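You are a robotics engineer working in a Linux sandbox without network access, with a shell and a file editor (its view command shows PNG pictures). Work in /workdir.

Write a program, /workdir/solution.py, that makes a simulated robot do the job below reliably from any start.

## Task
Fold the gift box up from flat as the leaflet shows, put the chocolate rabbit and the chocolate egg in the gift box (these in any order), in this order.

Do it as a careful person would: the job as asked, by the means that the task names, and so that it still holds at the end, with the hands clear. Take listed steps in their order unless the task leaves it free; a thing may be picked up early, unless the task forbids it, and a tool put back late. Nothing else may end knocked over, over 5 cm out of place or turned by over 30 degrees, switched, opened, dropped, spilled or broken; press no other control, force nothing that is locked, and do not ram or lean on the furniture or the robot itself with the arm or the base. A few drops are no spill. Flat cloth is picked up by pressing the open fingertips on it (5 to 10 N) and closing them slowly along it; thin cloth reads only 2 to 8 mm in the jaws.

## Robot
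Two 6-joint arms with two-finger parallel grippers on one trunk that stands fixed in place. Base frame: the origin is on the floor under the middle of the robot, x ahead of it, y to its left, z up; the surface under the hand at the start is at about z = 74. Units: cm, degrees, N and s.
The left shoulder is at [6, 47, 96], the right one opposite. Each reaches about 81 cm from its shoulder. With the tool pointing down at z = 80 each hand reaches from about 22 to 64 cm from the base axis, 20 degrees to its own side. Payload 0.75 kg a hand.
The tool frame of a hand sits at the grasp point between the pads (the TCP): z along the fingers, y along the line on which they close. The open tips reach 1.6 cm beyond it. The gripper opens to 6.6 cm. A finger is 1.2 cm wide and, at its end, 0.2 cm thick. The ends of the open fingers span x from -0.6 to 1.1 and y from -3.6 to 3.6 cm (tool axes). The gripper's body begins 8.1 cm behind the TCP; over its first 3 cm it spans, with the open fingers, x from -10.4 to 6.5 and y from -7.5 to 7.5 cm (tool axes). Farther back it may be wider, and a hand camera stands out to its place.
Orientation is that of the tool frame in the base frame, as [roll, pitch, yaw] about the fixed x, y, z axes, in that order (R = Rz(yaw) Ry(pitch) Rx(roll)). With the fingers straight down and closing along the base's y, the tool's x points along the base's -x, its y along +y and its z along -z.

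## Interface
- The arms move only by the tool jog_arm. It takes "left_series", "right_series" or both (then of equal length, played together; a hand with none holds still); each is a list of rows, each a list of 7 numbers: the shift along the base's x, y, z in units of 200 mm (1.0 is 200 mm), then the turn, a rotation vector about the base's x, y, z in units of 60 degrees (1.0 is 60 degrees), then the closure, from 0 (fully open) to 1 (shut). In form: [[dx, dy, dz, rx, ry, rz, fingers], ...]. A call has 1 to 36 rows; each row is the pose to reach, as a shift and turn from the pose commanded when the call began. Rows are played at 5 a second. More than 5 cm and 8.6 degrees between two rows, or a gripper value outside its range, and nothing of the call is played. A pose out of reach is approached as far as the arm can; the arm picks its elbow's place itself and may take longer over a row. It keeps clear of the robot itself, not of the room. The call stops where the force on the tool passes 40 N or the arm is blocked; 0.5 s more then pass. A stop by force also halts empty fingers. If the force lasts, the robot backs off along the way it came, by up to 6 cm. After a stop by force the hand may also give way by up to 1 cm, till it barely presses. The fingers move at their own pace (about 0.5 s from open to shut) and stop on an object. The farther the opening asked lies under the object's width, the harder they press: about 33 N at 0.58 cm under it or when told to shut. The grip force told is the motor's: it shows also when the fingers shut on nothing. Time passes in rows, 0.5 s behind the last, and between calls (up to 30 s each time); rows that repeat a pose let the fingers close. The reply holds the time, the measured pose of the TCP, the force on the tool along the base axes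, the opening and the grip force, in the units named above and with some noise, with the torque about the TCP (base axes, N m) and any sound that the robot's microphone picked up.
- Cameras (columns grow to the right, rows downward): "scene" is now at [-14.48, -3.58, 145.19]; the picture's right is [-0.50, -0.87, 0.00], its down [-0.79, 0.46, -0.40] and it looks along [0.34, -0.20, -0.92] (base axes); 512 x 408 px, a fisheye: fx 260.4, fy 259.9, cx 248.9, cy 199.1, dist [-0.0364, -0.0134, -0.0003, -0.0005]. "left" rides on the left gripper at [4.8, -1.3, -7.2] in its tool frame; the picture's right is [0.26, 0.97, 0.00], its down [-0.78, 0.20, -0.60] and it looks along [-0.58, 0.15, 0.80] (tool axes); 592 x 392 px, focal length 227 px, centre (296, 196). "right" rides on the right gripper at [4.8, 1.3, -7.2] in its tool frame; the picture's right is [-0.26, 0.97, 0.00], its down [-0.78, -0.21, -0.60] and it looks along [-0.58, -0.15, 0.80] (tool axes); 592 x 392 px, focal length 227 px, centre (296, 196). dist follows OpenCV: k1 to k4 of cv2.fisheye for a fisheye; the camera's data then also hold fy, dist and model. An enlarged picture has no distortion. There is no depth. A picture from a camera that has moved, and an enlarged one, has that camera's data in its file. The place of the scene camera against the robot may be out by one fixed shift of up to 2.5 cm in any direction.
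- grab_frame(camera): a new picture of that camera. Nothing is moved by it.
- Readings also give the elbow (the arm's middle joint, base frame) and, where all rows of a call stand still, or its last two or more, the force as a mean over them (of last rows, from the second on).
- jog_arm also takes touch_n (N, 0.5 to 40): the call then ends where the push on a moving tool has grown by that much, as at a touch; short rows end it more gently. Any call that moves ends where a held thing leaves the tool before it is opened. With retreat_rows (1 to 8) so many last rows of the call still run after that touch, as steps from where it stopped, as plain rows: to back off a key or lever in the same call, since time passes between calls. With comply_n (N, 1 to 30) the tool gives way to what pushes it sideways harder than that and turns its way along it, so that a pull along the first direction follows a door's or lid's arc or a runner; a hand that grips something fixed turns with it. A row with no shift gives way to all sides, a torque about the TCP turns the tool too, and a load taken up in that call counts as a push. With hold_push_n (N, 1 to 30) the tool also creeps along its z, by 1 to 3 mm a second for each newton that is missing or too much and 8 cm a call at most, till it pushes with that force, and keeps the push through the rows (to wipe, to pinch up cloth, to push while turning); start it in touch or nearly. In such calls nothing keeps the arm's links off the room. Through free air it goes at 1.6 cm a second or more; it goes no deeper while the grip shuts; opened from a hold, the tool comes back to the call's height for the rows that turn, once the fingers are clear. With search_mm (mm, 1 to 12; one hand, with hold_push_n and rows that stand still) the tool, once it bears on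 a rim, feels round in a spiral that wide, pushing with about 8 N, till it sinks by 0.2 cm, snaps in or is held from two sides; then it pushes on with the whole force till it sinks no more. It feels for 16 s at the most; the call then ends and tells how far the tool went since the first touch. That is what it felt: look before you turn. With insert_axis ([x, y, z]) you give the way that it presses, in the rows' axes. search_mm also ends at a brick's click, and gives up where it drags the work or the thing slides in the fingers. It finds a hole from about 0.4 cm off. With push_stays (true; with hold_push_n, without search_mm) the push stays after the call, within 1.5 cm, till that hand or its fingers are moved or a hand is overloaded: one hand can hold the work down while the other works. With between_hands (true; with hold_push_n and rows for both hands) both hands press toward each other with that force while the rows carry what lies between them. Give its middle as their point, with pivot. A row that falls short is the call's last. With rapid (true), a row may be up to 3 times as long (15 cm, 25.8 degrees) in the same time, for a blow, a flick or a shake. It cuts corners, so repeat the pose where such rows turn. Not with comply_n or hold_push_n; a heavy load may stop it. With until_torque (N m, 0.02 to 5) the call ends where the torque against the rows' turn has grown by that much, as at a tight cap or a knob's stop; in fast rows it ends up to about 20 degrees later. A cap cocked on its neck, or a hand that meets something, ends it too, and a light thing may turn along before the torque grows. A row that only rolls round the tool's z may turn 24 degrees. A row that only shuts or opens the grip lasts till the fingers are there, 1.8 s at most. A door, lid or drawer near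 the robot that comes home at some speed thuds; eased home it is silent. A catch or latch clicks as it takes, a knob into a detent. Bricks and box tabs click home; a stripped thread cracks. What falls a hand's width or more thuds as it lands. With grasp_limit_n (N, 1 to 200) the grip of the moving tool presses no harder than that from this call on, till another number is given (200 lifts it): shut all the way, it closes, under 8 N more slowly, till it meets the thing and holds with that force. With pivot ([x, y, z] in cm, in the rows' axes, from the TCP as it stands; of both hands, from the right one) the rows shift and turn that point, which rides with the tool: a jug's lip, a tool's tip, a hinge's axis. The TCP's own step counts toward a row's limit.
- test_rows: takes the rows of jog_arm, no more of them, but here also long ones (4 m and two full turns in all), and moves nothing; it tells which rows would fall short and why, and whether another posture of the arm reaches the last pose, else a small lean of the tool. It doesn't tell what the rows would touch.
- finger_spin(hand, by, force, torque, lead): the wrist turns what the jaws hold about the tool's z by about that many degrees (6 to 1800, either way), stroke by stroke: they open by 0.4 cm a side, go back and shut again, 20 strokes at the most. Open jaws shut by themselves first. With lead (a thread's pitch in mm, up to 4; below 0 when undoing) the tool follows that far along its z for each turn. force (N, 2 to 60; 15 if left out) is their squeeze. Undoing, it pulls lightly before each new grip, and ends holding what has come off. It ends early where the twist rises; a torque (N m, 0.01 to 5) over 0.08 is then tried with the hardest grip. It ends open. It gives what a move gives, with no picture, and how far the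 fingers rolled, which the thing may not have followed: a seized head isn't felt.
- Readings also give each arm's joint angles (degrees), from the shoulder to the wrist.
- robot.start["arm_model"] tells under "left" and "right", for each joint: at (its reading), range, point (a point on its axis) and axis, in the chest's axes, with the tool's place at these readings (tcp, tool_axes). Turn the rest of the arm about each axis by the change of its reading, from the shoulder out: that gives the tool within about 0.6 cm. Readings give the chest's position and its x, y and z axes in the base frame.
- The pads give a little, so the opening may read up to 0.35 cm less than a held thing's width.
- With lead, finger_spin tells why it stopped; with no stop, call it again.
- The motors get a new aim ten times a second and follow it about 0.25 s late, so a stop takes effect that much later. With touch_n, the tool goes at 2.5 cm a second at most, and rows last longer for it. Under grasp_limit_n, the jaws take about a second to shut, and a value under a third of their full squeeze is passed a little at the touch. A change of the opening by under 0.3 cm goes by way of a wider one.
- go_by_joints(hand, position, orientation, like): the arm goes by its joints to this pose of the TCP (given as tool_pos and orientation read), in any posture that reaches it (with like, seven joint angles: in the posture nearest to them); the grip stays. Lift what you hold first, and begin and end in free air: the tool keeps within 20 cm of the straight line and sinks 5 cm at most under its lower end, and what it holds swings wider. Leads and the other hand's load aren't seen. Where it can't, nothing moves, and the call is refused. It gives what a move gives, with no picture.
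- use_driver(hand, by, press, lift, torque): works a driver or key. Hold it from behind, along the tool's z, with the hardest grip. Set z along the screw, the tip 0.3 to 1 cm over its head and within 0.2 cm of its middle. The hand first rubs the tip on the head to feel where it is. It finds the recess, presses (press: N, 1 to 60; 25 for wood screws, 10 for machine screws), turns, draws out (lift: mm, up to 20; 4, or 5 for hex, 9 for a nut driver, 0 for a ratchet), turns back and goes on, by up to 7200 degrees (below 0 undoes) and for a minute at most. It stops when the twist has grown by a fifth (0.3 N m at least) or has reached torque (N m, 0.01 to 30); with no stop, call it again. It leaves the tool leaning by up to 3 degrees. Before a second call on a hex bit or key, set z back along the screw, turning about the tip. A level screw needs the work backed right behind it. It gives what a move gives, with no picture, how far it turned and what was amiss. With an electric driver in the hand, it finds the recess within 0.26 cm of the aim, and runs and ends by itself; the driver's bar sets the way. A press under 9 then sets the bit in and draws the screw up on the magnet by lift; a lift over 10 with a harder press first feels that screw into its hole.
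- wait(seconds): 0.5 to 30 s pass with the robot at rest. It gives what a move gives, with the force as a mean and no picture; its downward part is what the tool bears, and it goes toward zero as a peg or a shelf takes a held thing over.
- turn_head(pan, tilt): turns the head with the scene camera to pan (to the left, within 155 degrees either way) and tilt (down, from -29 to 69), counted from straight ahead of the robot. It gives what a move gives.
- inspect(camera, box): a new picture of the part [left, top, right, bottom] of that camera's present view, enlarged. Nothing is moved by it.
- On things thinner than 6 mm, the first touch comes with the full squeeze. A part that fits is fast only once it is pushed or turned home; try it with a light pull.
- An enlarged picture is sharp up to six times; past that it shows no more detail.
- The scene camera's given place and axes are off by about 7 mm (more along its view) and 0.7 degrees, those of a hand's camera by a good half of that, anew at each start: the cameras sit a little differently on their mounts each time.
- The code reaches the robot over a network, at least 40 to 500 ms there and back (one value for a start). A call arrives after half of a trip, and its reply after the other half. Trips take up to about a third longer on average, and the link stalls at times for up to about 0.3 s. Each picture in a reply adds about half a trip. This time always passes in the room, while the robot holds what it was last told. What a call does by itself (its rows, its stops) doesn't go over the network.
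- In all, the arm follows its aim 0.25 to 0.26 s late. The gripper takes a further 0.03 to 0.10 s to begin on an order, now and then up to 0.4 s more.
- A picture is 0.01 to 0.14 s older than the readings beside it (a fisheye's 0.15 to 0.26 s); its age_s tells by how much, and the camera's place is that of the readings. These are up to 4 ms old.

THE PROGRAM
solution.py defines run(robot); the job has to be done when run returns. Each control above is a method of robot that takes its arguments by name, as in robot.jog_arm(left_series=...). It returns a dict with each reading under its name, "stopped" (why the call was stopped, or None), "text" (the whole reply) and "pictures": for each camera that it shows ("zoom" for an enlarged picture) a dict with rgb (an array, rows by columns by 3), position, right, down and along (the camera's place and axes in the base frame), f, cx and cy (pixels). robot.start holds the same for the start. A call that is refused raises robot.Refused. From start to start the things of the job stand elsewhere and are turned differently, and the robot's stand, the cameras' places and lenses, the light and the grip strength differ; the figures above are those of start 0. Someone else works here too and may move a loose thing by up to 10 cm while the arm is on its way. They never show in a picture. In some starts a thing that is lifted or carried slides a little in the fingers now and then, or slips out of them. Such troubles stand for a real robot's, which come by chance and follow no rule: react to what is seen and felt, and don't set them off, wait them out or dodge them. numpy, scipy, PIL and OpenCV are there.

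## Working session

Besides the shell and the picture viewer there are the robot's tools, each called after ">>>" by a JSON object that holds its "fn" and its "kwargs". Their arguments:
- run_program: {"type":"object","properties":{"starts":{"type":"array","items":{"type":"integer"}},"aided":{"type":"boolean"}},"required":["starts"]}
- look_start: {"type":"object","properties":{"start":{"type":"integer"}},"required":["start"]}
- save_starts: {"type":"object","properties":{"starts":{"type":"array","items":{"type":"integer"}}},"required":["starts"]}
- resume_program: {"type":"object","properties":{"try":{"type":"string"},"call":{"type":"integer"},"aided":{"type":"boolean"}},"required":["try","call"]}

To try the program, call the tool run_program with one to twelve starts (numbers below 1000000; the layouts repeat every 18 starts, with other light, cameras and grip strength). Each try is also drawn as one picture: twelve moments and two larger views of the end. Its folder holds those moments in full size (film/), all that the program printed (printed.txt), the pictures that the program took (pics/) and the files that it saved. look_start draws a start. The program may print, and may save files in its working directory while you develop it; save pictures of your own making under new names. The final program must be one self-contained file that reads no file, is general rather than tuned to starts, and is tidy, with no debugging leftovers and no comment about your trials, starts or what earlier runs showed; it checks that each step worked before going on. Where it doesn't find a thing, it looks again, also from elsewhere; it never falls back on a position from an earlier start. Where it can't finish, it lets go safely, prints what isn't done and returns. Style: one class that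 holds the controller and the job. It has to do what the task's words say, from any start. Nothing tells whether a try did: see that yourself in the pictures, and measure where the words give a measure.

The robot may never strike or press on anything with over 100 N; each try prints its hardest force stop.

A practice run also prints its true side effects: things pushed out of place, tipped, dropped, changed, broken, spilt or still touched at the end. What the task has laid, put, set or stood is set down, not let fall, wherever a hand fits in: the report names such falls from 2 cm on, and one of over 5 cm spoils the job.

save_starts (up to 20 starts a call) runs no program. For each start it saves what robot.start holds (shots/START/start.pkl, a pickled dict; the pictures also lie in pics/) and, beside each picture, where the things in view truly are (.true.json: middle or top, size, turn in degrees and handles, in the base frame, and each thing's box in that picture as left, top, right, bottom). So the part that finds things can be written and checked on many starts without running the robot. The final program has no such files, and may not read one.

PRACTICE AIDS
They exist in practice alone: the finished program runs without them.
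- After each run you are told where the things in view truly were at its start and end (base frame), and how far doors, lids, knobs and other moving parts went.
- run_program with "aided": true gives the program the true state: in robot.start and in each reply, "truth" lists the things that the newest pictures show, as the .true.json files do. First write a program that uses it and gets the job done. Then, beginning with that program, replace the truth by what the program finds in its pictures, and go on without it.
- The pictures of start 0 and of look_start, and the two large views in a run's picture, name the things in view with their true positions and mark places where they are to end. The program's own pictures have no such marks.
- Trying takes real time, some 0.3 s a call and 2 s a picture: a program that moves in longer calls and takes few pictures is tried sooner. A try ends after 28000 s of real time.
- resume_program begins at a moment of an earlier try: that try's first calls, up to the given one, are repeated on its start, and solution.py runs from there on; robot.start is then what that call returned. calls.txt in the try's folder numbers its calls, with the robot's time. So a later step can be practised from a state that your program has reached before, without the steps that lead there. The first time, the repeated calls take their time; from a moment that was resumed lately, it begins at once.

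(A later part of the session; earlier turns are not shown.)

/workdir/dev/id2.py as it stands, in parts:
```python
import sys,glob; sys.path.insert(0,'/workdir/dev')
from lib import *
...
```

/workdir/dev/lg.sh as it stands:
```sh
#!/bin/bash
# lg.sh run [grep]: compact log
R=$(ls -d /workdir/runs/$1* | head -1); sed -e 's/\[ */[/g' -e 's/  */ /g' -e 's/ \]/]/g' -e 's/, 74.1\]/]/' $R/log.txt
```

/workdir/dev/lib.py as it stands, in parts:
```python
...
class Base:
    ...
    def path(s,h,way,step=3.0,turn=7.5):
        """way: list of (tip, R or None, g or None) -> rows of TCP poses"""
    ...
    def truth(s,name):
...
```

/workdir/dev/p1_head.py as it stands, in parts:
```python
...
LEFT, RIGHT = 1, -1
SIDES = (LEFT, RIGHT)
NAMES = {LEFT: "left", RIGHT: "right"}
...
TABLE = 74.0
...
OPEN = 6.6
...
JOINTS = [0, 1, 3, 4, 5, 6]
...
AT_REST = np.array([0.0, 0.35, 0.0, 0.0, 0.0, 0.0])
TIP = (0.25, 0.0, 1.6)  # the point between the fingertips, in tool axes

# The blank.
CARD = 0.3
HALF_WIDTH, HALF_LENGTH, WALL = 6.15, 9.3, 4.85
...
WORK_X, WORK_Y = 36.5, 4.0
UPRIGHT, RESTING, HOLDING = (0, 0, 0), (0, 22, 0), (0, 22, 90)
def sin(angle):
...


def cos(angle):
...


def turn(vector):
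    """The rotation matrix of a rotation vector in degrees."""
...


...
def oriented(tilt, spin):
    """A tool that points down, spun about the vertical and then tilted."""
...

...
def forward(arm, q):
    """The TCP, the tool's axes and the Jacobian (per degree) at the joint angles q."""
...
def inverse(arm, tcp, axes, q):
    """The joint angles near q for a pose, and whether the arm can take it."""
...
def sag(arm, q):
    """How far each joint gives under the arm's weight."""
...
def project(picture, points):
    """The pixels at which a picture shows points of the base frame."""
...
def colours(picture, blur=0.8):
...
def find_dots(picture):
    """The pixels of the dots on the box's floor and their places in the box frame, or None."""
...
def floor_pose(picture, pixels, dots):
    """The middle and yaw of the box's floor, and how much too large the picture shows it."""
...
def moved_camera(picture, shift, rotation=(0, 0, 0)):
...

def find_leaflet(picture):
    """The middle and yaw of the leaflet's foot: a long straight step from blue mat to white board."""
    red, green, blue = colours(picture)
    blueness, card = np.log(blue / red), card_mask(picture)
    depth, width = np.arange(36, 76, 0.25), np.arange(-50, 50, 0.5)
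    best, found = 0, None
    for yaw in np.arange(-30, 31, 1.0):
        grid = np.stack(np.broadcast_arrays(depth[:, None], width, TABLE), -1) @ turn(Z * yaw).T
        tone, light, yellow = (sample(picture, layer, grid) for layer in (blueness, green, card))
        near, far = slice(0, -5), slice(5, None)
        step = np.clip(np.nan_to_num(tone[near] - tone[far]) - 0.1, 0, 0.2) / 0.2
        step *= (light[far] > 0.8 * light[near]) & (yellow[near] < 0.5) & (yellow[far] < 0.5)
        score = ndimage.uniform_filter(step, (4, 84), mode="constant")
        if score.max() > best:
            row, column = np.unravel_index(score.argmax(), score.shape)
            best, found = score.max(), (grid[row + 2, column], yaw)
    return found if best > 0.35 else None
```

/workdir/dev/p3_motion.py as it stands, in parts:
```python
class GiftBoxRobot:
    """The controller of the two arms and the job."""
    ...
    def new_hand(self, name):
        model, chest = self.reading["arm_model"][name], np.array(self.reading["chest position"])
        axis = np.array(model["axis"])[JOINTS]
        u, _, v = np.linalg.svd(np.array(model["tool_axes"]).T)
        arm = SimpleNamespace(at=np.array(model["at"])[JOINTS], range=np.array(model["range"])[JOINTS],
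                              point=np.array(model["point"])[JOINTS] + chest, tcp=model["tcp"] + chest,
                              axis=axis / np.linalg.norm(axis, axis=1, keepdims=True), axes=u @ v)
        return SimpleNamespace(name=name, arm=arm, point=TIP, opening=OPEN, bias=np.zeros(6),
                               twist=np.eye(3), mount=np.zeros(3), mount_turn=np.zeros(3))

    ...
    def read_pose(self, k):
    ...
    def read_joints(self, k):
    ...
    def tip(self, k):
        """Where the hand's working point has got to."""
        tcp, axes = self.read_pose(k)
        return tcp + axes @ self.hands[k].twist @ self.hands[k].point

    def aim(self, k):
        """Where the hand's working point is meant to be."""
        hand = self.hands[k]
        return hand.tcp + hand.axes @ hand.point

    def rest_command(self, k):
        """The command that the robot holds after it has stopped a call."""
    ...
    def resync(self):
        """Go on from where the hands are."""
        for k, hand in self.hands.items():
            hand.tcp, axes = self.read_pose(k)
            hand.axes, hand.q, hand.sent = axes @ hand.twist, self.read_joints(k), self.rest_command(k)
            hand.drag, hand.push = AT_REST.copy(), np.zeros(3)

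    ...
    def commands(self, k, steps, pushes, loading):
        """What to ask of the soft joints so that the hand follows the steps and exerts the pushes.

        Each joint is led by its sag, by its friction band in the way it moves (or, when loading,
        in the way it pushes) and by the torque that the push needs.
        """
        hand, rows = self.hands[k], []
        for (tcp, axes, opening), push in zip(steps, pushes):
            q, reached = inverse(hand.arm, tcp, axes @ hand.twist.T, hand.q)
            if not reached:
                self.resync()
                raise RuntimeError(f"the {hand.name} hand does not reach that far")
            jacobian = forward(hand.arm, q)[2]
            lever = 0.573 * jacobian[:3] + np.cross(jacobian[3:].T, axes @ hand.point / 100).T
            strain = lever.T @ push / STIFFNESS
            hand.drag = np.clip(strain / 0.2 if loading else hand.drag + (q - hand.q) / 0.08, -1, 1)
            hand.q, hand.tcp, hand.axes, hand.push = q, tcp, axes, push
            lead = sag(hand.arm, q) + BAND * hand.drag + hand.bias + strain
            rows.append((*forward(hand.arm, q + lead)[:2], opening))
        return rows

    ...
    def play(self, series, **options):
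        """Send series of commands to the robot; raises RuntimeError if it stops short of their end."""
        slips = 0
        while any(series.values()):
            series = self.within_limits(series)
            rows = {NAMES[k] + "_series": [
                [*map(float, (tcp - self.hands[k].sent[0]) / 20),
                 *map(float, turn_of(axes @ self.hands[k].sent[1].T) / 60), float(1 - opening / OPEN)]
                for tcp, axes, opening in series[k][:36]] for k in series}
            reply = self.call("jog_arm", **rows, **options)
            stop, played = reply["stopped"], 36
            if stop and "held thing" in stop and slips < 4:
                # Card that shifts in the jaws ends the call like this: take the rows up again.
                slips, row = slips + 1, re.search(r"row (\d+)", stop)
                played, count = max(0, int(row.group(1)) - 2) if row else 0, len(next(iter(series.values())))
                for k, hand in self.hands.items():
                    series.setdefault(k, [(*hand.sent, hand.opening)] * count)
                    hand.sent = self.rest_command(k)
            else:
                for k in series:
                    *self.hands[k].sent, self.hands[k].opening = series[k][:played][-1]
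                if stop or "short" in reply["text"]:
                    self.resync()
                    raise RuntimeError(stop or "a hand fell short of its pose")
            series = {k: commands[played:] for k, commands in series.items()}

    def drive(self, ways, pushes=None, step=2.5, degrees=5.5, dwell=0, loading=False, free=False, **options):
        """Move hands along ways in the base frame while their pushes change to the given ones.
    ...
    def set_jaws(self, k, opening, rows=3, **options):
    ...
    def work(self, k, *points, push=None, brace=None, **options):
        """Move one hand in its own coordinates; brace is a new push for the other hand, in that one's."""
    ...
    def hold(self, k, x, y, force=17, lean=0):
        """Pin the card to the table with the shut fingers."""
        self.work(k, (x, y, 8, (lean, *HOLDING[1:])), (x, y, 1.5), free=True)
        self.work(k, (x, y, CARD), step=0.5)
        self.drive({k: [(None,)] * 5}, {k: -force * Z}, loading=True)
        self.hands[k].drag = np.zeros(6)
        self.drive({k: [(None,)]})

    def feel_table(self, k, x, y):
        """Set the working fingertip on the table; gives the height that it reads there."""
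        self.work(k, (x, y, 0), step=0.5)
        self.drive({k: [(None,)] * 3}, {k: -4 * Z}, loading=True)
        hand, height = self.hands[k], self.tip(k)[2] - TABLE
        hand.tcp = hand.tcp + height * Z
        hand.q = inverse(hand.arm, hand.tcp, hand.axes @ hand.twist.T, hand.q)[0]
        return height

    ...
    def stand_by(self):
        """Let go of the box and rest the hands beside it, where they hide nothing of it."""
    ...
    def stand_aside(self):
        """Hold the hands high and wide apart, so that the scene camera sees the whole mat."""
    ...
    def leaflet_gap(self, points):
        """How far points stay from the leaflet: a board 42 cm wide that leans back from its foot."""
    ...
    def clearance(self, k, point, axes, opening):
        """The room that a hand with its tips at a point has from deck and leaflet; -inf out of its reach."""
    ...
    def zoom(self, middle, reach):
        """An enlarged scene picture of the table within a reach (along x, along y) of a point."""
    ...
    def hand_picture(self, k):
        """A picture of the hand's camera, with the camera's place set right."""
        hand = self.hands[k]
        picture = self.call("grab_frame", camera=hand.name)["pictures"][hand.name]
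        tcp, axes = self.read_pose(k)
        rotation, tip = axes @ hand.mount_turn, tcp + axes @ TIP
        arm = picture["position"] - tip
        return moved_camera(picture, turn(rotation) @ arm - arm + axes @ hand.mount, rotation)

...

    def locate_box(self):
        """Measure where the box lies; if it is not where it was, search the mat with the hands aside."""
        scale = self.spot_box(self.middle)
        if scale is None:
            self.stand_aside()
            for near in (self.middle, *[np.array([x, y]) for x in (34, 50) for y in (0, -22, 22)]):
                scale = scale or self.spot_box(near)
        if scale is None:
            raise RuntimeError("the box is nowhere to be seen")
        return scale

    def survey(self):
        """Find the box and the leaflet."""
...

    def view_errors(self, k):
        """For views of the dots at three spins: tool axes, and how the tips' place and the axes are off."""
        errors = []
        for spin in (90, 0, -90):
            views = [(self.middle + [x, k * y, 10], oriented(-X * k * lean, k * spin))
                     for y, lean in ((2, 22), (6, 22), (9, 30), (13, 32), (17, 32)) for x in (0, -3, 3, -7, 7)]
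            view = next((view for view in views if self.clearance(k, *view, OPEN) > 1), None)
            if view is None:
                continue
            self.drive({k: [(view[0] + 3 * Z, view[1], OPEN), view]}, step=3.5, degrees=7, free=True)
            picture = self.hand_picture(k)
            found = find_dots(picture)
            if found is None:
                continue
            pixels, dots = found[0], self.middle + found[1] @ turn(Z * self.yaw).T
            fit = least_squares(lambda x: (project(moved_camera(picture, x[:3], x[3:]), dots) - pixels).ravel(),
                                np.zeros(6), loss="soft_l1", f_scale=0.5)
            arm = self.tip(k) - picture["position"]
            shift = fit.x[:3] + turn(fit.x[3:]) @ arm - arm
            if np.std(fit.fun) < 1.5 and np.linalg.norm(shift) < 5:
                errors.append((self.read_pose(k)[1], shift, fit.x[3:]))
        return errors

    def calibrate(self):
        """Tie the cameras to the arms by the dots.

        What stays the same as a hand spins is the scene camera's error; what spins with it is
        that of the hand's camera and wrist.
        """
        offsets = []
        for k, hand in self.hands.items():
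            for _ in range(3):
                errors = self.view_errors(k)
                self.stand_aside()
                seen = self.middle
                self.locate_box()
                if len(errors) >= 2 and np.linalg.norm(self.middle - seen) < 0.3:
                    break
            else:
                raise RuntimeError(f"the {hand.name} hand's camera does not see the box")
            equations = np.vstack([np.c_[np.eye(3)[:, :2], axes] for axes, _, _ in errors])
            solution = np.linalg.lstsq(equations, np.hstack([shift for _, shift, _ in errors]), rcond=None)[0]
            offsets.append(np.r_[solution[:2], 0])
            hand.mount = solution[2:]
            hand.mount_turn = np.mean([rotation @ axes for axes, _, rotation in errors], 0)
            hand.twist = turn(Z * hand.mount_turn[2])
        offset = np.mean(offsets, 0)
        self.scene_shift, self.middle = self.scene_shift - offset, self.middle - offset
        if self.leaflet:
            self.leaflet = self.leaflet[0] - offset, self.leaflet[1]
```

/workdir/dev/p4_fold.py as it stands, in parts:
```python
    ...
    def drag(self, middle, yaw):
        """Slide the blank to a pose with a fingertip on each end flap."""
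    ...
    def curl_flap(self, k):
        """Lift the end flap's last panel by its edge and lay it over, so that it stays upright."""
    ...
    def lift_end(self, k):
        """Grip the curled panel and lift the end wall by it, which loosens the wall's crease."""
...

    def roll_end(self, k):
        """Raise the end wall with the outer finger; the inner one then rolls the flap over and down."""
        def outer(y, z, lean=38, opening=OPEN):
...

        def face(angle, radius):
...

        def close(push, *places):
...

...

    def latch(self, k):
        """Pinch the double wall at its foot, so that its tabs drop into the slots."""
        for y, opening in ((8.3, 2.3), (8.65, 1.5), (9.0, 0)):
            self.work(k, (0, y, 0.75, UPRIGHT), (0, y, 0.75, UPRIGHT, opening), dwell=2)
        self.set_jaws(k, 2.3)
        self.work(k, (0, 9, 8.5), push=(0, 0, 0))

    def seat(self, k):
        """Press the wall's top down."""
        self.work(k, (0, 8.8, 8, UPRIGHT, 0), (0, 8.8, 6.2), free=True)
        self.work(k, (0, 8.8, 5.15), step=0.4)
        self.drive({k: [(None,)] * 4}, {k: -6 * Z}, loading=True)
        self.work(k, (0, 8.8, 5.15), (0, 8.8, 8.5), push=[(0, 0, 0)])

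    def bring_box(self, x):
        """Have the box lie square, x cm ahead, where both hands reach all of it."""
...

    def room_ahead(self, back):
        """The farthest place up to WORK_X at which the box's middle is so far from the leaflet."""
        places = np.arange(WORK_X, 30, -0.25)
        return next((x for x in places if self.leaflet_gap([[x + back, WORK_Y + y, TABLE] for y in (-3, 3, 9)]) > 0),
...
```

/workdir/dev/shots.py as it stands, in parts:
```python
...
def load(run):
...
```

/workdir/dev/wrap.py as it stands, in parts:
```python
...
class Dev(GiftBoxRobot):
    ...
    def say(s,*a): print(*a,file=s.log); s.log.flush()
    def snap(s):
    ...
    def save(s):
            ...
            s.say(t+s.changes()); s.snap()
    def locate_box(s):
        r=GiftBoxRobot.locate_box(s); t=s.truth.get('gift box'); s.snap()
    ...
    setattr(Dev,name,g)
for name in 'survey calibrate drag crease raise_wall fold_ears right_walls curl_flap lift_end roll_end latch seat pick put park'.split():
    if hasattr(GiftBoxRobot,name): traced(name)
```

View /workdir/m.png

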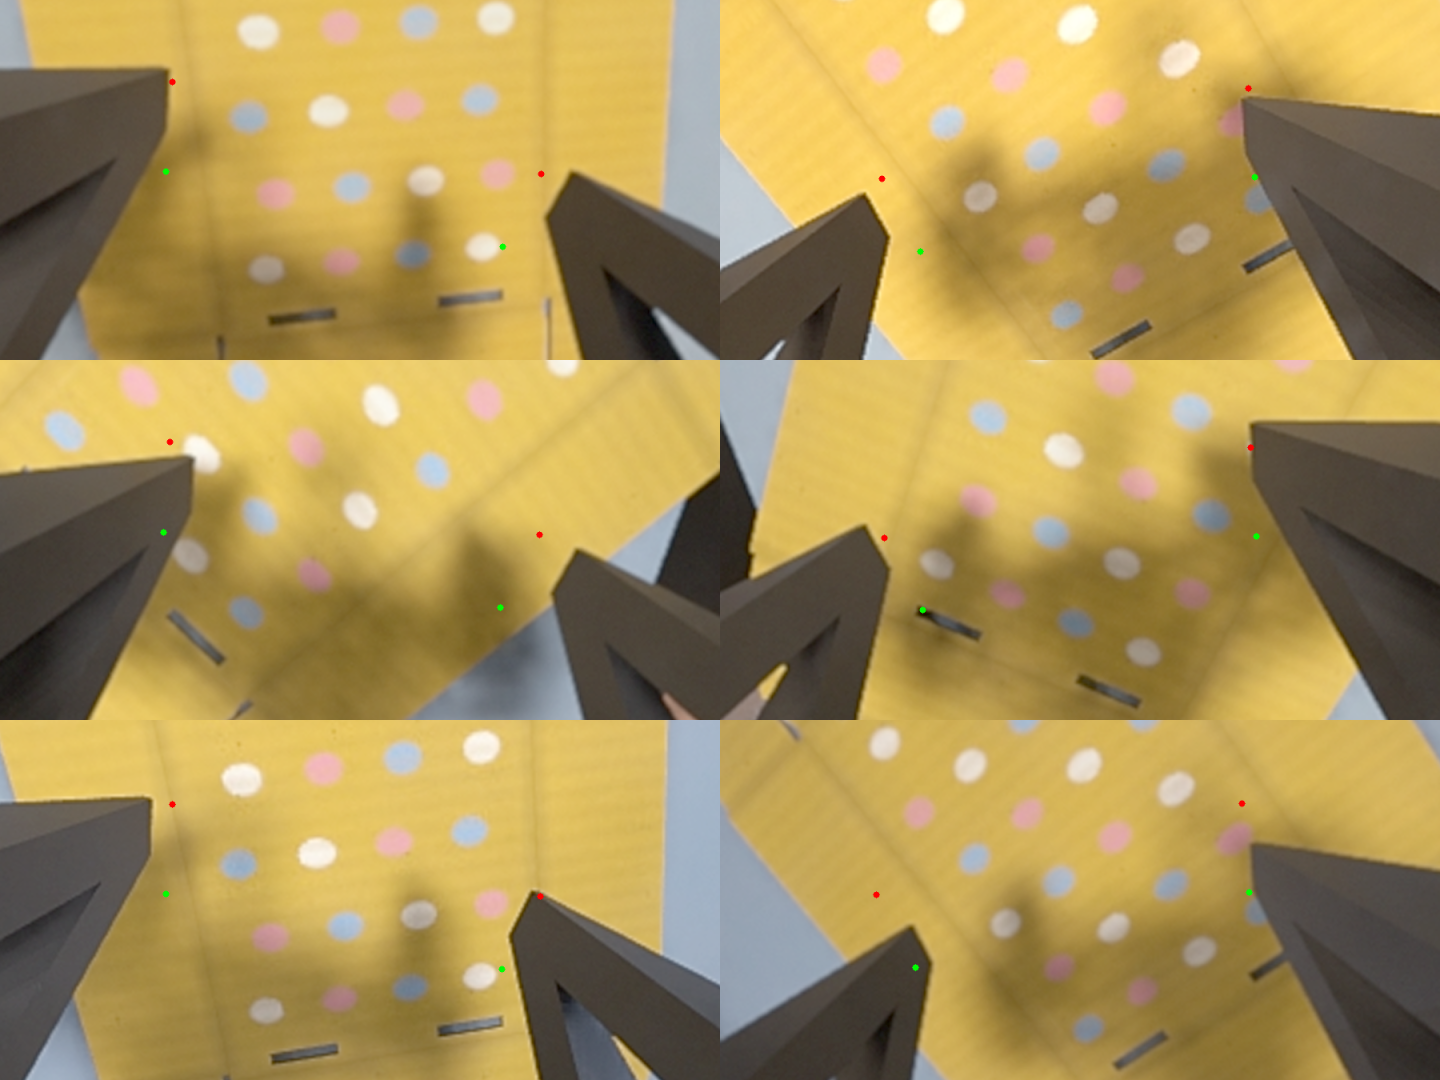

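```bash
cd /workdir && cat > /tmp/a.py <<'E'
import sys,pickle; sys.path.insert(0,'dev')
exec(open('dev/p1_head.py').read())
from shots import *
np.set_printoptions(precision=2,suppress=True,linewidth=200)
def corners(pics,tcp,ax,C):
    p=pics[0]; light=np.max([colours(q,0.6).max(0) for q in pics],0); out=[];con=[]
    for s in (-1,1):
        c=np.array([C[0],s*C[1],C[2]]); u,v=project(p,tcp+ax@c); d=project(p,tcp+ax@(c+[0.5,-0.4*s,0.8]))-[u,v]
        u0,v0=int(u)-35,int(v)-35; w=cv2.resize(light[v0:v0+70,u0:u0+70],None,fx=4,fy=4).clip(0,255).astype(np.uint8)
        t,m=cv2.threshold(w,0,1,cv2.THRESH_BINARY_INV+cv2.THRESH_OTSU)
        lab,n=ndimage.label(m); m=lab==np.bincount(lab[m>0]).argmax(); P=np.argwhere(m)[:,::-1]
        out.append((P[(P@d).argmax()]+0.5)/4-0.5+[u0,v0]); con.append(np.median(w[~m])/np.median(w[m]))
    return np.array(out),min(con)
def shift(p,tcp,ax,px,C):
    pts=np.array([[C[0],-C[1],C[2]],C])
    f=least_squares(lambda x:(project(moved_camera(p,ax@x),tcp+pts@ax.T)-px).ravel(),np.zeros(3)); return f.x,np.abs(f.fun).max()
C=np.array([1.1,3.5,1.6]); R={'left':[],'right':[]}
for st in range(54):
    d=pickle.load(open(f'shots/{st}/start.pkl','rb'))
    for n in R:
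        p=d['pictures'][n]; tcp=np.array(d[n+'_tool_pos']); ax=Rotation.from_euler('xyz',d[n+'_orientation'],degrees=True).as_matrix()
        px,con=corners([p],tcp,ax,C); s,r=shift(p,tcp,ax,px,C)
        if con>1.8 and r<1.5: R[n].append(np.r_[s,r])
for n,v in R.items(): v=np.array(v); print(n,len(v),v.mean(0),np.median(v,0),v.std(0))
for r in ('068','069_start3','069_start8','069_start17'):
    S=load(r); H=pickle.loads(list(pickle.load(open(glob.glob('runs/'+r+'*')[0]+'/states.pkl','rb')).values())[-1])['hands']
    for k,n in ((1,'left'),(-1,'right')):
        ss=[s for s in S if s['kind']==n][:3]; tcp,ax=ss[0]['poses'][k]; p=ss[0]['pic']
        px,con=corners([s['pic'] for s in ss],tcp,ax,C); s,e=shift(p,tcp,ax,px,C); print(r,n,'s',s,'res %.1f con %.1f'%(e,con),'mount',H[k].mount,'tcp err',H[k].mount-s)
E
python3 /tmp/a.py
```

```text
left 35 [ 0.5   0.06 -0.51  0.34] [ 0.5   0.01 -0.42  0.3 ] [0.43 0.34 0.54 0.25]
right 47 [ 0.38 -0.02 -0.39  0.39] [ 0.4  -0.03 -0.37  0.35] [0.41 0.25 0.43 0.3 ]
068 left s [ 0.12  0.25 -0.36] res 0.6 con 4.6 mount [-0.42  0.26  0.26] tcp err [-0.54  0.    0.61]
068 right s [ 1.22 -0.1  -0.89] res 0.0 con 4.1 mount [ 0.74  0.06 -0.92] tcp err [-0.49  0.16 -0.03]
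069_start3 left s [-0.25 -0.19  0.21] res 0.1 con 4.5 mount [-0.8  -0.12  0.32] tcp err [-0.55  0.07  0.11]
069_start3 right s [ 0.22  0.3  -0.08] res 0.4 con 4.1 mount [-0.15  0.25  0.99] tcp err [-0.37 -0.04  1.07]
069_start8 left s [ 0.15 -0.62  0.  ] res 1.0 con 4.2 mount [-0.4  -0.46  0.91] tcp err [-0.55  0.16  0.91]
069_start8 right s [-0.28  0.12 -0.2 ] res 1.0 con 4.8 mount [-0.71  0.04  0.57] tcp err [-0.43 -0.08  0.77]
069_start17 left s [ 0.12  0.22 -0.32] res 0.6 con 4.6 mount [-0.4   0.25  0.26] tcp err [-0.52  0.02  0.58]
069_start17 right s [ 1.25 -0.12 -0.91] res 0.4 con 4.3 mount [ 0.74  0.05 -0.93] tcp err [-0.5   0.17 -0.02]
```

```bash
cd /workdir && cat > /tmp/b.py <<'E'
import sys,pickle,glob; sys.path.insert(0,'dev')
exec(open('dev/p1_head.py').read())
np.set_printoptions(precision=2,suppress=True,linewidth=200)
for r,top in (('069_start3',238),('069_start8',252),('069_start17',298),('068',99)):
  ST=pickle.load(open(glob.glob('runs/'+r+'*')[0]+'/states.pkl','rb'))
  for k in SIDES:
    A=[];B=[];G=[];seen=set()
    for n,b in ST.items():
        if n>top or n<3: continue
        d=pickle.loads(b); h=d['hands'][k]; R=d['reading']; nm=NAMES[k]
        key=tuple(R[nm+'_wrist_force'])
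        if key in seen: continue
        seen.add(key)
        ax=Rotation.from_euler('xyz',R[nm+'_orientation'],degrees=True).as_matrix()
        q=inverse(h.arm,np.array(R[nm+'_tool_pos']),ax,np.array(R[nm+'_joint angles'])[JOINTS])[0]
        qc=inverse(h.arm,*h.sent,q)[0]; J=forward(h.arm,q)[2]
        tau=0.573*J[:3].T@R[nm+'_wrist_force']+J[3:].T@R[nm+'_moment']
        A.append(-tau); B.append(qc-q-sag(h.arm,q)); G.append(sag(h.arm,q))
    A,B,G=map(np.array,(A,B,G)); o=[]
    for j in range(6):
        M=np.c_[A[:,j],np.ones(len(A))]; c=np.linalg.lstsq(M,B[:,j],rcond=None)[0]; o.append(f"k{1/c[0]:.2f} c{c[1]:+.2f} r{np.std(M@c-B[:,j]):.2f}/{B[:,j].std():.2f}")
    print(r,k,len(A),' | '.join(o))
E
python3 /tmp/b.py
```

```text
069_start3 1 201 k5.03 c+0.05 r0.26/0.37 | k3.78 c+0.46 r0.76/1.31 | k8.89 c+0.04 r0.29/0.56 | k2.83 c+0.06 r0.37/0.41 | k17.12 c-0.00 r0.33/0.36 | k4.86 c-0.18 r0.41/0.41
069_start3 -1 201 k3.98 c-0.05 r0.19/0.31 | k3.75 c+0.47 r0.58/1.71 | k7.77 c+0.05 r0.36/0.68 | k1.56 c-0.04 r0.33/0.46 | k9.32 c+0.01 r0.33/0.38 | k1.28 c-0.13 r0.36/0.37
069_start8 1 213 k4.89 c+0.08 r0.24/0.38 | k3.58 c+0.44 r0.79/1.48 | k8.65 c-0.05 r0.35/0.62 | k2.85 c+0.09 r0.32/0.37 | k12.44 c+0.03 r0.36/0.41 | k0.75 c-0.19 r0.43/0.44
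069_start8 -1 213 k4.03 c-0.01 r0.26/0.36 | k3.74 c+0.32 r0.64/1.59 | k7.12 c+0.36 r0.44/0.74 | k1.80 c-0.04 r0.38/0.46 | k8.92 c-0.08 r0.32/0.38 | k1.77 c-0.06 r0.51/0.51
069_start17 1 259 k4.48 c+0.09 r0.21/0.35 | k3.42 c+0.42 r0.69/1.48 | k8.29 c+0.06 r0.30/0.57 | k2.57 c+0.07 r0.38/0.42 | k13.30 c-0.08 r0.35/0.38 | k0.72 c-0.11 r0.45/0.46
069_start17 -1 259 k4.66 c-0.04 r0.21/0.29 | k3.73 c+0.50 r0.66/1.40 | k7.58 c+0.05 r0.34/0.64 | k3.37 c+0.02 r0.41/0.43 | k29.21 c-0.04 r0.36/0.37 | k1.27 c-0.14 r0.47/0.47
068 1 35 k4.84 c+0.09 r0.13/0.14 | k2.45 c+0.05 r0.35/0.90 | k8.34 c-0.05 r0.21/0.29 | k-2.95 c-0.04 r0.17/0.18 | k15.83 c-0.17 r0.22/0.23 | k0.62 c+0.17 r0.26/0.27
068 -1 35 k4.00 c+0.04 r0.15/0.17 | k2.66 c-0.02 r0.37/0.75 | k6.71 c-0.15 r0.25/0.37 | k-2.69 c-0.03 r0.10/0.13 | k13.62 c-0.12 r0.26/0.27 | k0.49 c+0.21 r0.30/0.31
```

```bash
cd /workdir && for r in 3 8 17; do dev/lg.sh 069_start$r | awk '/== raise_wall/{f=1;n=0} /== drag|== fold/{f=0} f&&!/gap/{n++; if(n>=10&&n<=15||/look/) print}' | sed -e 's/ w6.6//' -e 's/[lr]\[0\.[^]]*\] e\[[^]]*\] F[0-9]* w0.0//' | cut -c1-100; echo; done; dev/lg.sh 069_start8 | sed -n '/== drag/,/== crease/p' | grep -E "box=|look" | cut -c1-170 | head -9; dev/lg.sh 069_start17 | sed -n '/== seat(1/,/== curl/p' | cut -c1-100
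```

```text
#94 r[10.8 3.2 0.8] e[0. 0.2 -0.1] F15
#95 r[10.2 3.1 1.3] e[-0.4 0.1 -0.] F11  FW=15
#96 r[8.7 3. 3.3] e[1. -0. -0.4] F27 box=[37.5, 4.3]-88,0 FW=42
#97 r[4. 2.7 3.1] e[0.1 -0.3 0.2] F18 FW=117
#98 r[3.6 2.7 2.8] e[0.3 -0.3 0.1] F17 FW=128 ROW=0
#100 r[9.1 3. 3.5] e[0.1 0. -0.] F19 l[1. 1.7 0.4] e[0.3 0.2 0.1] F9 w0.0 FW=77
#105 look [37.4 4.5] 3.6 scale 1.000 err [-0.2 0.3] 1.6 
#106 look [37.4 4.5] 3.5 scale 1.000 err [-0.2 0.3] 1.5 
#124 l[10.8 2.9 0.2] e[0. -0.1 0.1] F26
#125 l[10.5 2.9 1.] e[-0.1 -0.1 0.4] F28  BW=19
#126 l[8.4 3.1 3.6] e[0.7 0.1 0.7] F26 BW=60
#127 l[4.2 2.9 2.8] e[0.3 -0.1 0.7] F14 BW=122
#128 l[3.7 2.9 2.5] e[0.3 -0.1 0.5] F14 BW=134
#130 l[9.1 3.1 3.5] e[0.1 0.1 -0.] F19  BW=80
#135 look [37.1 4.5] 1.5 scale 1.001 err [-0.2 0.3] 1.5 
#136 look [37.1 4.5] 1.4 scale 1.000 err [-0.2 0.3] 1.4 

#112 r[10.6 3.1 0.7] e[-0.2 0.1 0.] F16
#113 r[10.4 3. 1.2] e[-0.2 0. -0.1] F15  BW=19
#114 r[8.2 2.9 3.5] e[0.6 -0.1 -0.] F18 BW=60
#115 r[3.8 2.8 3.] e[-0.1 -0.2 0.3] F17 BW=133
#116 r[3.6 2.8 2.8] e[0.2 -0.2 0.2] F21 BW=138 LBE=-5 RBE=-5
#118 r[8.9 3.1 3.4] e[-0.1 0.1 -0.1] F19  BW=83 LBE=-1 RBE=-1
#123 look [37.3 3.6] -1.6 scale 1.001 err [0.1 -0.] 0.4 
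#124 look [37.3 3.6] -1.7 scale 1.000 err [0.1 0.] 0.3 
#142 l[11.2 3.1 1.1] e[0.4 0.1 0.3] F28 FW=15
#143 l[10.9 3.2 1.8] e[0.4 0.2 0.4] F30  FW=23
#144 l[8.1 3.2 4.2] e[0.4 0.2 0.5] F24 FW=70
#145 l[4.2 3.1 3.3] e[0.3 0.1 0.3] F25 FW=135 LFE=-2 RFE=-2
#146 l[4.1 3.2 3.2] e[0.7 0.2 0.5] F22 LFE=-4 RFE=-4
#148 l[9.1 3. 3.6] e[0.1 0. 0.1] F20  FW=81 LFE=-1 RFE=-1
#153 look [37.1 4.1] 0.3 scale 1.001 err [0. -0.] 0.3 
#154 look [37.1 4.1] 0.2 scale 1.001 err [0. -0.] 0.2 

#93 r[10.7 3. -0.] e[-0.1 0. -0.] F17
#94 r[10.4 3. 0.5] e[-0.1 -0. -0.] F15  FW=20
#95 r[8.1 2.8 2.8] e[0.4 -0.2 0.] F22 box=[37.3, 3.9]-87,0 FW=61
#96 r[3.9 2.9 2.1] e[0. -0.1 -0.] F19 FW=134 ROW=0
#97 r[3.7 2.8 1.9] e[0.4 -0.2 0.] F23 FW=138 LFE=-6 RFE=-6
#99 r[9. 3. 3.6] e[-0. -0. 0.1] F20  FW=83 LFE=-1 RFE=-1
#104 look [37.3 3.6] 3.0 scale 1.001 err [-0. -0.3] 0.0 
#105 look [37.3 3.6] 3.1 scale 1.001 err [-0. -0.3] 0.1 
#123 l[10.8 3.2 0.2] e[0. 0.2 -0.2] F23
#124 l[10.5 3.3 0.9] e[-0. 0.3 -0.1] F17  BW=17
#125 l[8.3 3.4 3.7] e[0.6 0.4 0.4] F25 box=[35.1, 4.2]-86,0 BW=60
#126 l[4. 3.1 2.8] e[0.1 0.1 0.3] F14 BW=130
#127 l[3.7 3.2 2.7] e[0.4 0.2 0.3] F11 BW=135
#129 l[9.1 3.2 3.5] e[0.1 0.2 -0.] F19 r[1. 1.6 0.] e[0.3 0.1 -0.3] F8 w0.0 BW=80
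#134 look [35. 3.9] 4.0 scale 1.000 err [0. -0.3] -0.0 
#135 look [35. 3.9] 3.9 scale 1.000 err [0. -0.3] -0.1 

#32 l[-11.8 16.1 0.5] e[0.1 0.1 0.2] F16 w0.0 r[-2. 2.9 0.5] e[0.2 0.1 0.2] F27 w0.0 box=[37.3, 4.0]83,0
#36 look [37.5 4.] -6.4 scale 1.000 err [0.1 -0.] -0.4 
#41 l[-1.8 11.8 0.6] e[0.4 0.3 0.3] F17 w0.0 r[-0. 11.5 0.5] e[0.3 -0.2 0.2] F23 w0.0 box=[37.1, 4.2]86,0
#45 look [37.3 4.1] -3.6 scale 1.000 err [0.1 -0.] 0.4 
#54 look [37.1 4.] -2.3 scale 1.001 err [0. -0.1] -0.3 
#99 l[-0.6 11.6 0.5] e[0.4 0.1 0.2] F15 w0.0 r[0.2 11.9 0.6] e[-0.2 0. 0.3] F17 w0.0 box=[37.0, 3.9]88,0
#103 look [37. 3.8] -1.8 scale 1.000 err [0. -0.1] 0.2 
#107 l[0.7 1.4 0.8] e[0. -0.1 0.5] F15 w0.0 box=[37.1, 3.6]88,0
#123 look [37.3 3.6] -1.6 scale 1.001 err [0.1 -0.] 0.4 
== seat(1,) #253
#254 l[0. 8.8 6.2] e[0. -0. 0.] F7 w0.0
#255 l[-0. 8.8 5.3] e[-0. -0. 0.1] F8 w0.0
#256 l[-0. 8.8 5.2] e[-0. -0. 0.1] F14 w0.0
#257 l[0.1 8.7 8.5] e[0.1 -0.1 0.] F10 w0.0 LWT=82
#258 l[0.1 8.7 8.6] e[0.1 -0.1 0.1] F9 w0.0 r[0.1 3.5 0.1] e[0.1 0.2 -0.2] F6 w0.0
#259 r[-0. 3.3 9.] e[-0. -0. -0.] F10 w0.0
#260 l[0.5 21.5 14.2] e[0. 0.1 0.2] F14 w0.0 r[1.5 20.5 14.1] e[-0. -0.1 0.1] F17 w0.0
#261 look [37.2 3.4] 2.4 scale 1.001 err [-0. -0.3] 0.4 
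== curl_flap(-1,) #261
```

```bash
cd /workdir && python3 - <<'E'
def sub(p,*pairs):
    t=open(p).read()
    for a,b in zip(pairs[::2],pairs[1::2]):
        assert t.count(a)==1,(a,t.count(a)); t=t.replace(a,b)
    open(p,'w').write(t)
open('dev/ed.py','w').write('''def sub(p,*pairs):
    p='/workdir/dev/'+p; t=open(p).read()
    for a,b in zip(pairs[::2],pairs[1::2]):
        assert t.count(a)==1,(a,t.count(a)); t=t.replace(a,b)
    open(p,'w').write(t)
def put(p,name,text):
    """replace a method or function by name (text includes its def line)"""
    import re
    p='/workdir/dev/'+p; t=open(p).read(); m=re.search(r'^( *)def '+name+r'\\(',t,re.M); ind=m.group(1)
    e=re.search(r'\\n\\n+(?= {0,%d}[^ \\n])'%len(ind),t[m.start():]); end=m.start()+e.start() if e else len(t.rstrip())
    open(p,'w').write(t[:m.start()]+text.strip('\\n')+t[end:])
''')
E
python3 - <<'E'
import sys; sys.path.insert(0,'/workdir/dev')
from ed import *
sub('p1_head.py','TIP = (0.25, 0.0, 1.6)  # the point between the fingertips, in tool axes\n',
'''TIP = (0.25, 0.0, 1.6)  # the point between the fingertips, in tool axes
CORNERS = np.array([[0.85, -3.33, 1.6], [0.85, 3.33, 1.6]])  # of the open fingertips, nearest to the camera
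''','def find_leaflet(picture):','''def mount_error(pictures, tcp, axes):
    """How far a hand's camera is from its given place, in tool axes, by where it shows the open fingertips."""
    picture, light = pictures[0], np.max([colours(each, 0.6).max(0) for each in pictures], 0)
    pixels = []
    for corner in CORNERS:
        near, beyond = project(picture, tcp + [corner, corner + [0.5, -0.12 * corner[1], 0.8]] @ axes.T)
        u, v = near.astype(int) - 35
        window = cv2.resize(light[v:v + 70, u:u + 70], None, fx=4, fy=4).clip(0, 255).astype(np.uint8)
        labels, _ = ndimage.label(cv2.threshold(window, 0, 1, cv2.THRESH_BINARY_INV + cv2.THRESH_OTSU)[1])
        finger = np.argwhere(labels == np.bincount(labels[labels > 0]).argmax())[:, ::-1]
        pixels.append((finger[(finger @ (beyond - near)).argmax()] + 0.5) / 4 - 0.5 + [u, v])
    fit = least_squares(lambda x: (project(moved_camera(picture, axes @ x), tcp + CORNERS @ axes.T) - pixels).ravel(),
                        np.zeros(3))
    return fit.x if np.abs(fit.fun).max() < 2.5 and np.linalg.norm(fit.x) < 2 else None


def find_leaflet(picture):''')
f='p3_motion.py'
sub(f,'''opening=OPEN, bias=np.zeros(6),
                               twist=np.eye(3), mount''','''opening=OPEN, bias=np.zeros(6),
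                               error=np.zeros(3), twist=np.eye(3), mount''',
'''        tcp, axes = self.read_pose(k)
        return tcp + axes @ self.hands[k].twist @ self.hands[k].point''','''        hand, (tcp, axes) = self.hands[k], self.read_pose(k)
        return tcp + hand.error + axes @ hand.twist @ hand.point''',
'''            hand.tcp, axes = self.read_pose(k)
            hand.axes, hand.q, hand.sent = axes @ hand.twist, self.read_joints(k), self.rest_command(k)
            hand.drag, hand.push = AT_REST.copy(), np.zeros(3)''','''            tcp, axes = self.read_pose(k)
            hand.tcp, hand.axes, hand.q = tcp + hand.error, axes @ hand.twist, self.read_joints(k)
            hand.sent, hand.unsure = self.rest_command(k), np.ones(6, bool)
            hand.drag, hand.push = AT_REST.copy(), np.zeros(3)

    def joints_for(self, k, tcp, axes):
        hand = self.hands[k]
        return inverse(hand.arm, tcp - hand.error, axes @ hand.twist.T, hand.q)''',
'q, reached = inverse(hand.arm, tcp, axes @ hand.twist.T, hand.q)','q, reached = self.joints_for(k, tcp, axes)',
'hand.q = inverse(hand.arm, hand.tcp, hand.axes @ hand.twist.T, hand.q)[0]','hand.q = self.joints_for(k, hand.tcp, hand.axes)[0]',
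'                    hand.sent = self.rest_command(k)\n','                    hand.sent, hand.unsure = self.rest_command(k), np.ones(6, bool)\n',
'''            hand = self.hands[k]
            moved = (np.abs(hand.drag) > 0.99) & ((hand.q - before[k]) * hand.drag > 0.4)
            hand.bias = hand.bias + 0.25 * moved * np.clip(hand.q - self.read_joints(k), -1, 1)
''','''            self.learn(k, before[k])

    def learn(self, k, before):
        """Take a joint's miss after a free move as its bias or, after a stop, as an error of the known command."""
        hand = self.hands[k]
        moved = (np.abs(hand.drag) > 0.99) & ((hand.q - before) * hand.drag > 0.4)
        miss = moved * np.clip(hand.q - self.read_joints(k), -1.5, 1.5)
        hand.bias = hand.bias + 0.25 * miss * ~hand.unsure
        hand.sent = forward(hand.arm, inverse(hand.arm, *hand.sent, hand.q)[0] - miss * hand.unsure)[:2]
        hand.unsure = hand.unsure & ~moved
''',
'''        self.drive({k: [(None,)]})

    def feel_table''','''        self.drive({k: [(None,)]})
        self.glance()

    def feel_table''',
'turn(rotation) @ arm - arm + axes @ hand.mount, rotation)','turn(rotation) @ arm - arm + axes @ hand.mount + hand.error, rotation)',
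'''    def locate_box(self):''','''    def glance(self):
        """Follow the small shifts of the box between the hands, if enough of its floor shows."""
        picture = self.zoom(self.middle, (9, 12))
        dots = find_dots(picture)
        if dots is not None:
            middle, yaw, _ = floor_pose(picture, *dots)
            if np.linalg.norm(middle - self.middle) < 1.5 and abs(yaw - self.yaw) < 8:
                self.middle, self.yaw = middle, yaw

    def locate_box(self):''')
put(f,'view_errors','''
    def view_errors(self, k):
        """Look at the dots at three spins; gives the camera's mount error and how the hand is shifted and turned."""
        pictures, poses, shifts, turns = [], [], [], []
        for spin in (90, 0, -90):
            views = [(self.middle + [x, k * y, 10], oriented(-X * k * lean, k * spin))
                     for y, lean in ((2, 22), (6, 22), (9, 30), (13, 32), (17, 32)) for x in (0, -3, 3, -7, 7)]
            view = next((view for view in views if self.clearance(k, *view, OPEN) > 1), None)
            if view is None:
                continue
            self.drive({k: [(view[0] + 3 * Z, view[1], OPEN), view]}, step=3.5, degrees=7, free=True)
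            picture = self.hand_picture(k)
            found = find_dots(picture)
            if found is None:
                continue
            pixels, dots = found[0], self.middle + found[1] @ turn(Z * self.yaw).T
            fit = least_squares(lambda x: (project(moved_camera(picture, x[:3], x[3:]), dots) - pixels).ravel(),
                                np.zeros(6), loss="soft_l1", f_scale=0.5)
            arm = self.tip(k) - picture["position"]
            shift = fit.x[:3] + turn(fit.x[3:]) @ arm - arm
            if np.std(fit.fun) < 1.5 and np.linalg.norm(shift) < 5:
                pictures.append(picture)
                poses.append(self.read_pose(k))
                shifts.append(shift)
                turns.append(fit.x[3:] @ poses[-1][1])
        mount = mount_error(pictures, *poses[0]) if len(pictures) >= 2 else None
        if mount is None:
            return None
        return mount, np.mean([shift - axes @ mount for shift, (_, axes) in zip(shifts, poses)], 0), np.mean(turns, 0)
''')
put(f,'calibrate','''
    def calibrate(self):
        """Tie the hands and their cameras to the scene camera by the dots that all of them see."""
        found = {}
        for k in SIDES:
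            for _ in range(3):
                found[k], seen = self.view_errors(k), self.middle
                self.stand_aside()
                self.locate_box()
                if found[k] is not None and np.linalg.norm(self.middle - seen) < 0.3:
                    break
            else:
                raise RuntimeError(f"the {NAMES[k]} hand's camera does not see the box")
        offset = (found[LEFT][1] + found[RIGHT][1]) * [0.5, 0.5, 0]
        for k, hand in self.hands.items():
            hand.mount, hand.error, hand.mount_turn = found[k][0], found[k][1] - offset, found[k][2]
            hand.twist = turn(Z * hand.mount_turn[2])
            hand.tcp, hand.axes = hand.tcp + hand.error, hand.axes @ hand.twist
        self.scene_shift, self.middle = self.scene_shift - offset, self.middle - offset
        if self.leaflet:
            self.leaflet = self.leaflet[0] - offset, self.leaflet[1]
''')
f='p4_fold.py'
put(f,'roll_end','''
    def brace_walls(self, k, latched):
        """Move the holding hand to its own end and press the ears down there, which rights the long walls."""
        attitude = (0, 0, 90)
        self.work(k, (0, 3.3, CARD), (0, 3.3, CARD), (0, 3.3, 7.5), push=[(0, 0, -8), (0, 0, 0)])
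        if latched:
            self.work(k, (0, 8.9, 8, attitude), (0, 8.9, 6), free=True)
            self.work(k, (0, 8.9, 5.2), step=0.3)
        else:
            self.work(k, (0, 12.3, 7.5, attitude, OPEN), (0, 12.3, 3), free=True)
            self.work(k, (0, 8.6, 3), step=0.7, dwell=1)
            self.work(k, (0, 11, 3), (0, 11, 7), (0, 8.9, 7), (0, 8.9, 6), free=True)
            self.work(k, (0, 8.9, 5.1), step=0.3)
            self.drive({k: [(None,)] * 3}, {k: -4 * Z}, loading=True)
            for z, opening in ((4.95, 5.8), (4.8, 5.0)):
                self.work(k, (0, 8.9, z, attitude, opening), dwell=1)
        self.drive({k: [(None,)] * 5}, {k: -14 * Z}, loading=True)
        self.hands[k].drag = np.zeros(6)
        self.drive({k: [(None,)]})
        self.glance()

    def roll_end(self, k):
        """Raise the end wall with the outer finger; the inner one then rolls the flap over and down."""
        def outer(y, z, lean=38, opening=OPEN):
            return 0, y - opening / 2 * cos(lean), z + opening / 2 * sin(lean), (0, lean, 0), opening

        def face(angle, radius):
            return outer(HALF_LENGTH + radius * cos(angle) + 0.2 * sin(angle),
                         0.15 + radius * sin(angle) - 0.2 * cos(angle))

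        def close(push, *places):
            """Bring the inner finger to places, the arm first and then the jaws, the outer one on the wall."""
            points, opening = [], self.hands[k].opening
            for y, z, lean in places:
                narrower = (9.5 - y) / cos(lean)
                point = outer(9.5, z - narrower * sin(lean), lean, narrower)
                points, opening = points + [(*point[:4], opening), point], narrower
            self.work(k, *points, push=push, step=0.2, degrees=2, dwell=1)

        self.work(k, outer(15.5, 4, 10), outer(15.8, 2))
        self.work(k, outer(15.5, 0.5), free=True)
        self.work(k, outer(13.2, 0.5), outer(12.4, 1.5), push=(0, -2, 1), step=0.7)
        self.work(k, *map(face, (40, 50, 60, 70, 78), (3.5, 3.6, 3.7, 3.8, 3.9)), push=(0, -3, 0), step=0.7, dwell=1)
        self.work(k, outer(9.55, 4.0, 40), step=0.3, dwell=3)
        close((0, -3, 0), (5.0, 7.8, 40), (5.5, 7.4, 40), (6.0, 7.0, 40), (6.4, 6.6, 40))
        close((0, -3, -2), (6.4, 6.1, 40), (6.4, 5.6, 40))
        for place in ((6.3, 5.1, 38), (6.0, 4.5, 31), (5.8, 3.8, 23)):
            close((0, -2, -3), place)
        close((0, -1, -2), (6.0, 3.0, 17), (6.2, 2.2, 10))
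        close((0, 0, 0), (6.2, 1.4, 4), (6.2, 1.2, 0))
''')
put(f,'latch','''
    def latch(self, k):
        """Pinch the double wall at its foot and draw it down, so that its tabs click into the slots."""
        clicks = self.clicks
        for height in (1.2, 0.9, 1.4, 1.0):
            for y, opening in ((8.3, 2.3), (8.65, 1.5), (9.0, 0)):
                self.work(k, (0, y, height, UPRIGHT), (0, y, height, UPRIGHT, opening), dwell=2, grasp_limit_n=15)
            self.work(k, (0, 9.0, 0.5), push=(0, 0, -5), step=0.12, dwell=2)
            self.set_jaws(k, 3, grasp_limit_n=200)
            if self.clicks > clicks:
                break
            self.work(k, (0, 8.3, 3), (0, 8.3, 2), push=[(0, 0, 0)], free=True)
        self.work(k, (0, 9, 8.5), push=[(0, 0, 0)])
''')
put(f,'bring_box','''
    def bring_box(self, x, short, beyond):
        """Have the box lie square and x cm ahead, within these margins, where both hands reach all of it."""
        near = self.leaflet_gap([[x + 17, WORK_Y + y, TABLE] for y in (-15, 0, 15)]) < 1
        middle, yaw = np.array([x, WORK_Y, TABLE]), np.clip(self.leaflet[1], -8, 8) if near else 0
        for _ in range(4):
            if -short < self.middle[0] - x < beyond and abs(self.middle[1] - WORK_Y) < 2.5 and abs(self.yaw - yaw) < 5:
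                return
            self.drag(middle - 0.4 * X, yaw + 0.08 * (yaw - self.yaw))
            self.stand_by()
            self.locate_box()
        raise RuntimeError("the blank does not slide into place")
''')
sub(f,'''    def room_ahead(self, back):
        """The farthest place up to WORK_X at which the box's middle is so far from the leaflet."""
        places = np.arange(WORK_X, 30, -0.25)''','''    def room_ahead(self, back):
        """The farthest place in easy reach at which the box's middle is so far from the leaflet."""
        places = np.arange(34.5, 30, -0.25)''')
sub('wrap.py','lift_end roll_end','lift_end brace_walls roll_end',"    def locate_box(s):","""    def glance(s):
        m=s.middle; GiftBoxRobot.glance(s); t=s.truth.get('gift box'); s.snap()
        s.say(f'#{s.n} glance',*(('none',) if m is s.middle else (s.middle[:2]-m[:2],)),*(('err',s.middle[:2]-t['centre'][:2]) if t else ()))
    def locate_box(s):""")
E
cat > dev/e10.py <<'E'
def run(robot):
    s=Dev(robot)
    def do(f,*a):
        f(*a); s.stand_by(); s.locate_box()
    try:
        s.survey(); s.say('leaflet',s.leaflet); s.calibrate(); s.locate_box()
        for k,h in s.hands.items(): s.say('cal',h.mount*10,h.error*10,h.mount_turn)
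        A=s.room_ahead(16); s.say('A,C =',A)
        s.bring_box(A,1.5,0.8); do(s.crease,1)
        s.bring_box(36.8,0.6,1.5); do(s.crease,-1); s.bring_box(36.8,0.8,1.8); do(s.raise_wall,-1)
        s.bring_box(A,1.5,0.8); do(s.raise_wall,1)
        s.bring_box(34.5,1.5,2)
        for k in SIDES: do(s.fold_ears,k,(k,-k))
        do(s.right_walls,1)
        for k in SIDES:
            s.curl_flap(k); s.lift_end(k); s.brace_walls(-k,k<0); s.roll_end(k); do(s.latch,k)
    except RuntimeError as e: print('ERR',e)
    finally: s.save()
E
cat > dev/mk.sh <<'E'
#!/bin/bash
cd /workdir/dev; cat p[1-9]_*.py wrap.py $1.py > ../solution.py; python3 -c "import ast;ast.parse(open('/workdir/solution.py').read())"
E
chmod +x dev/mk.sh; dev/mk.sh e10
```

```text
(no output)
```

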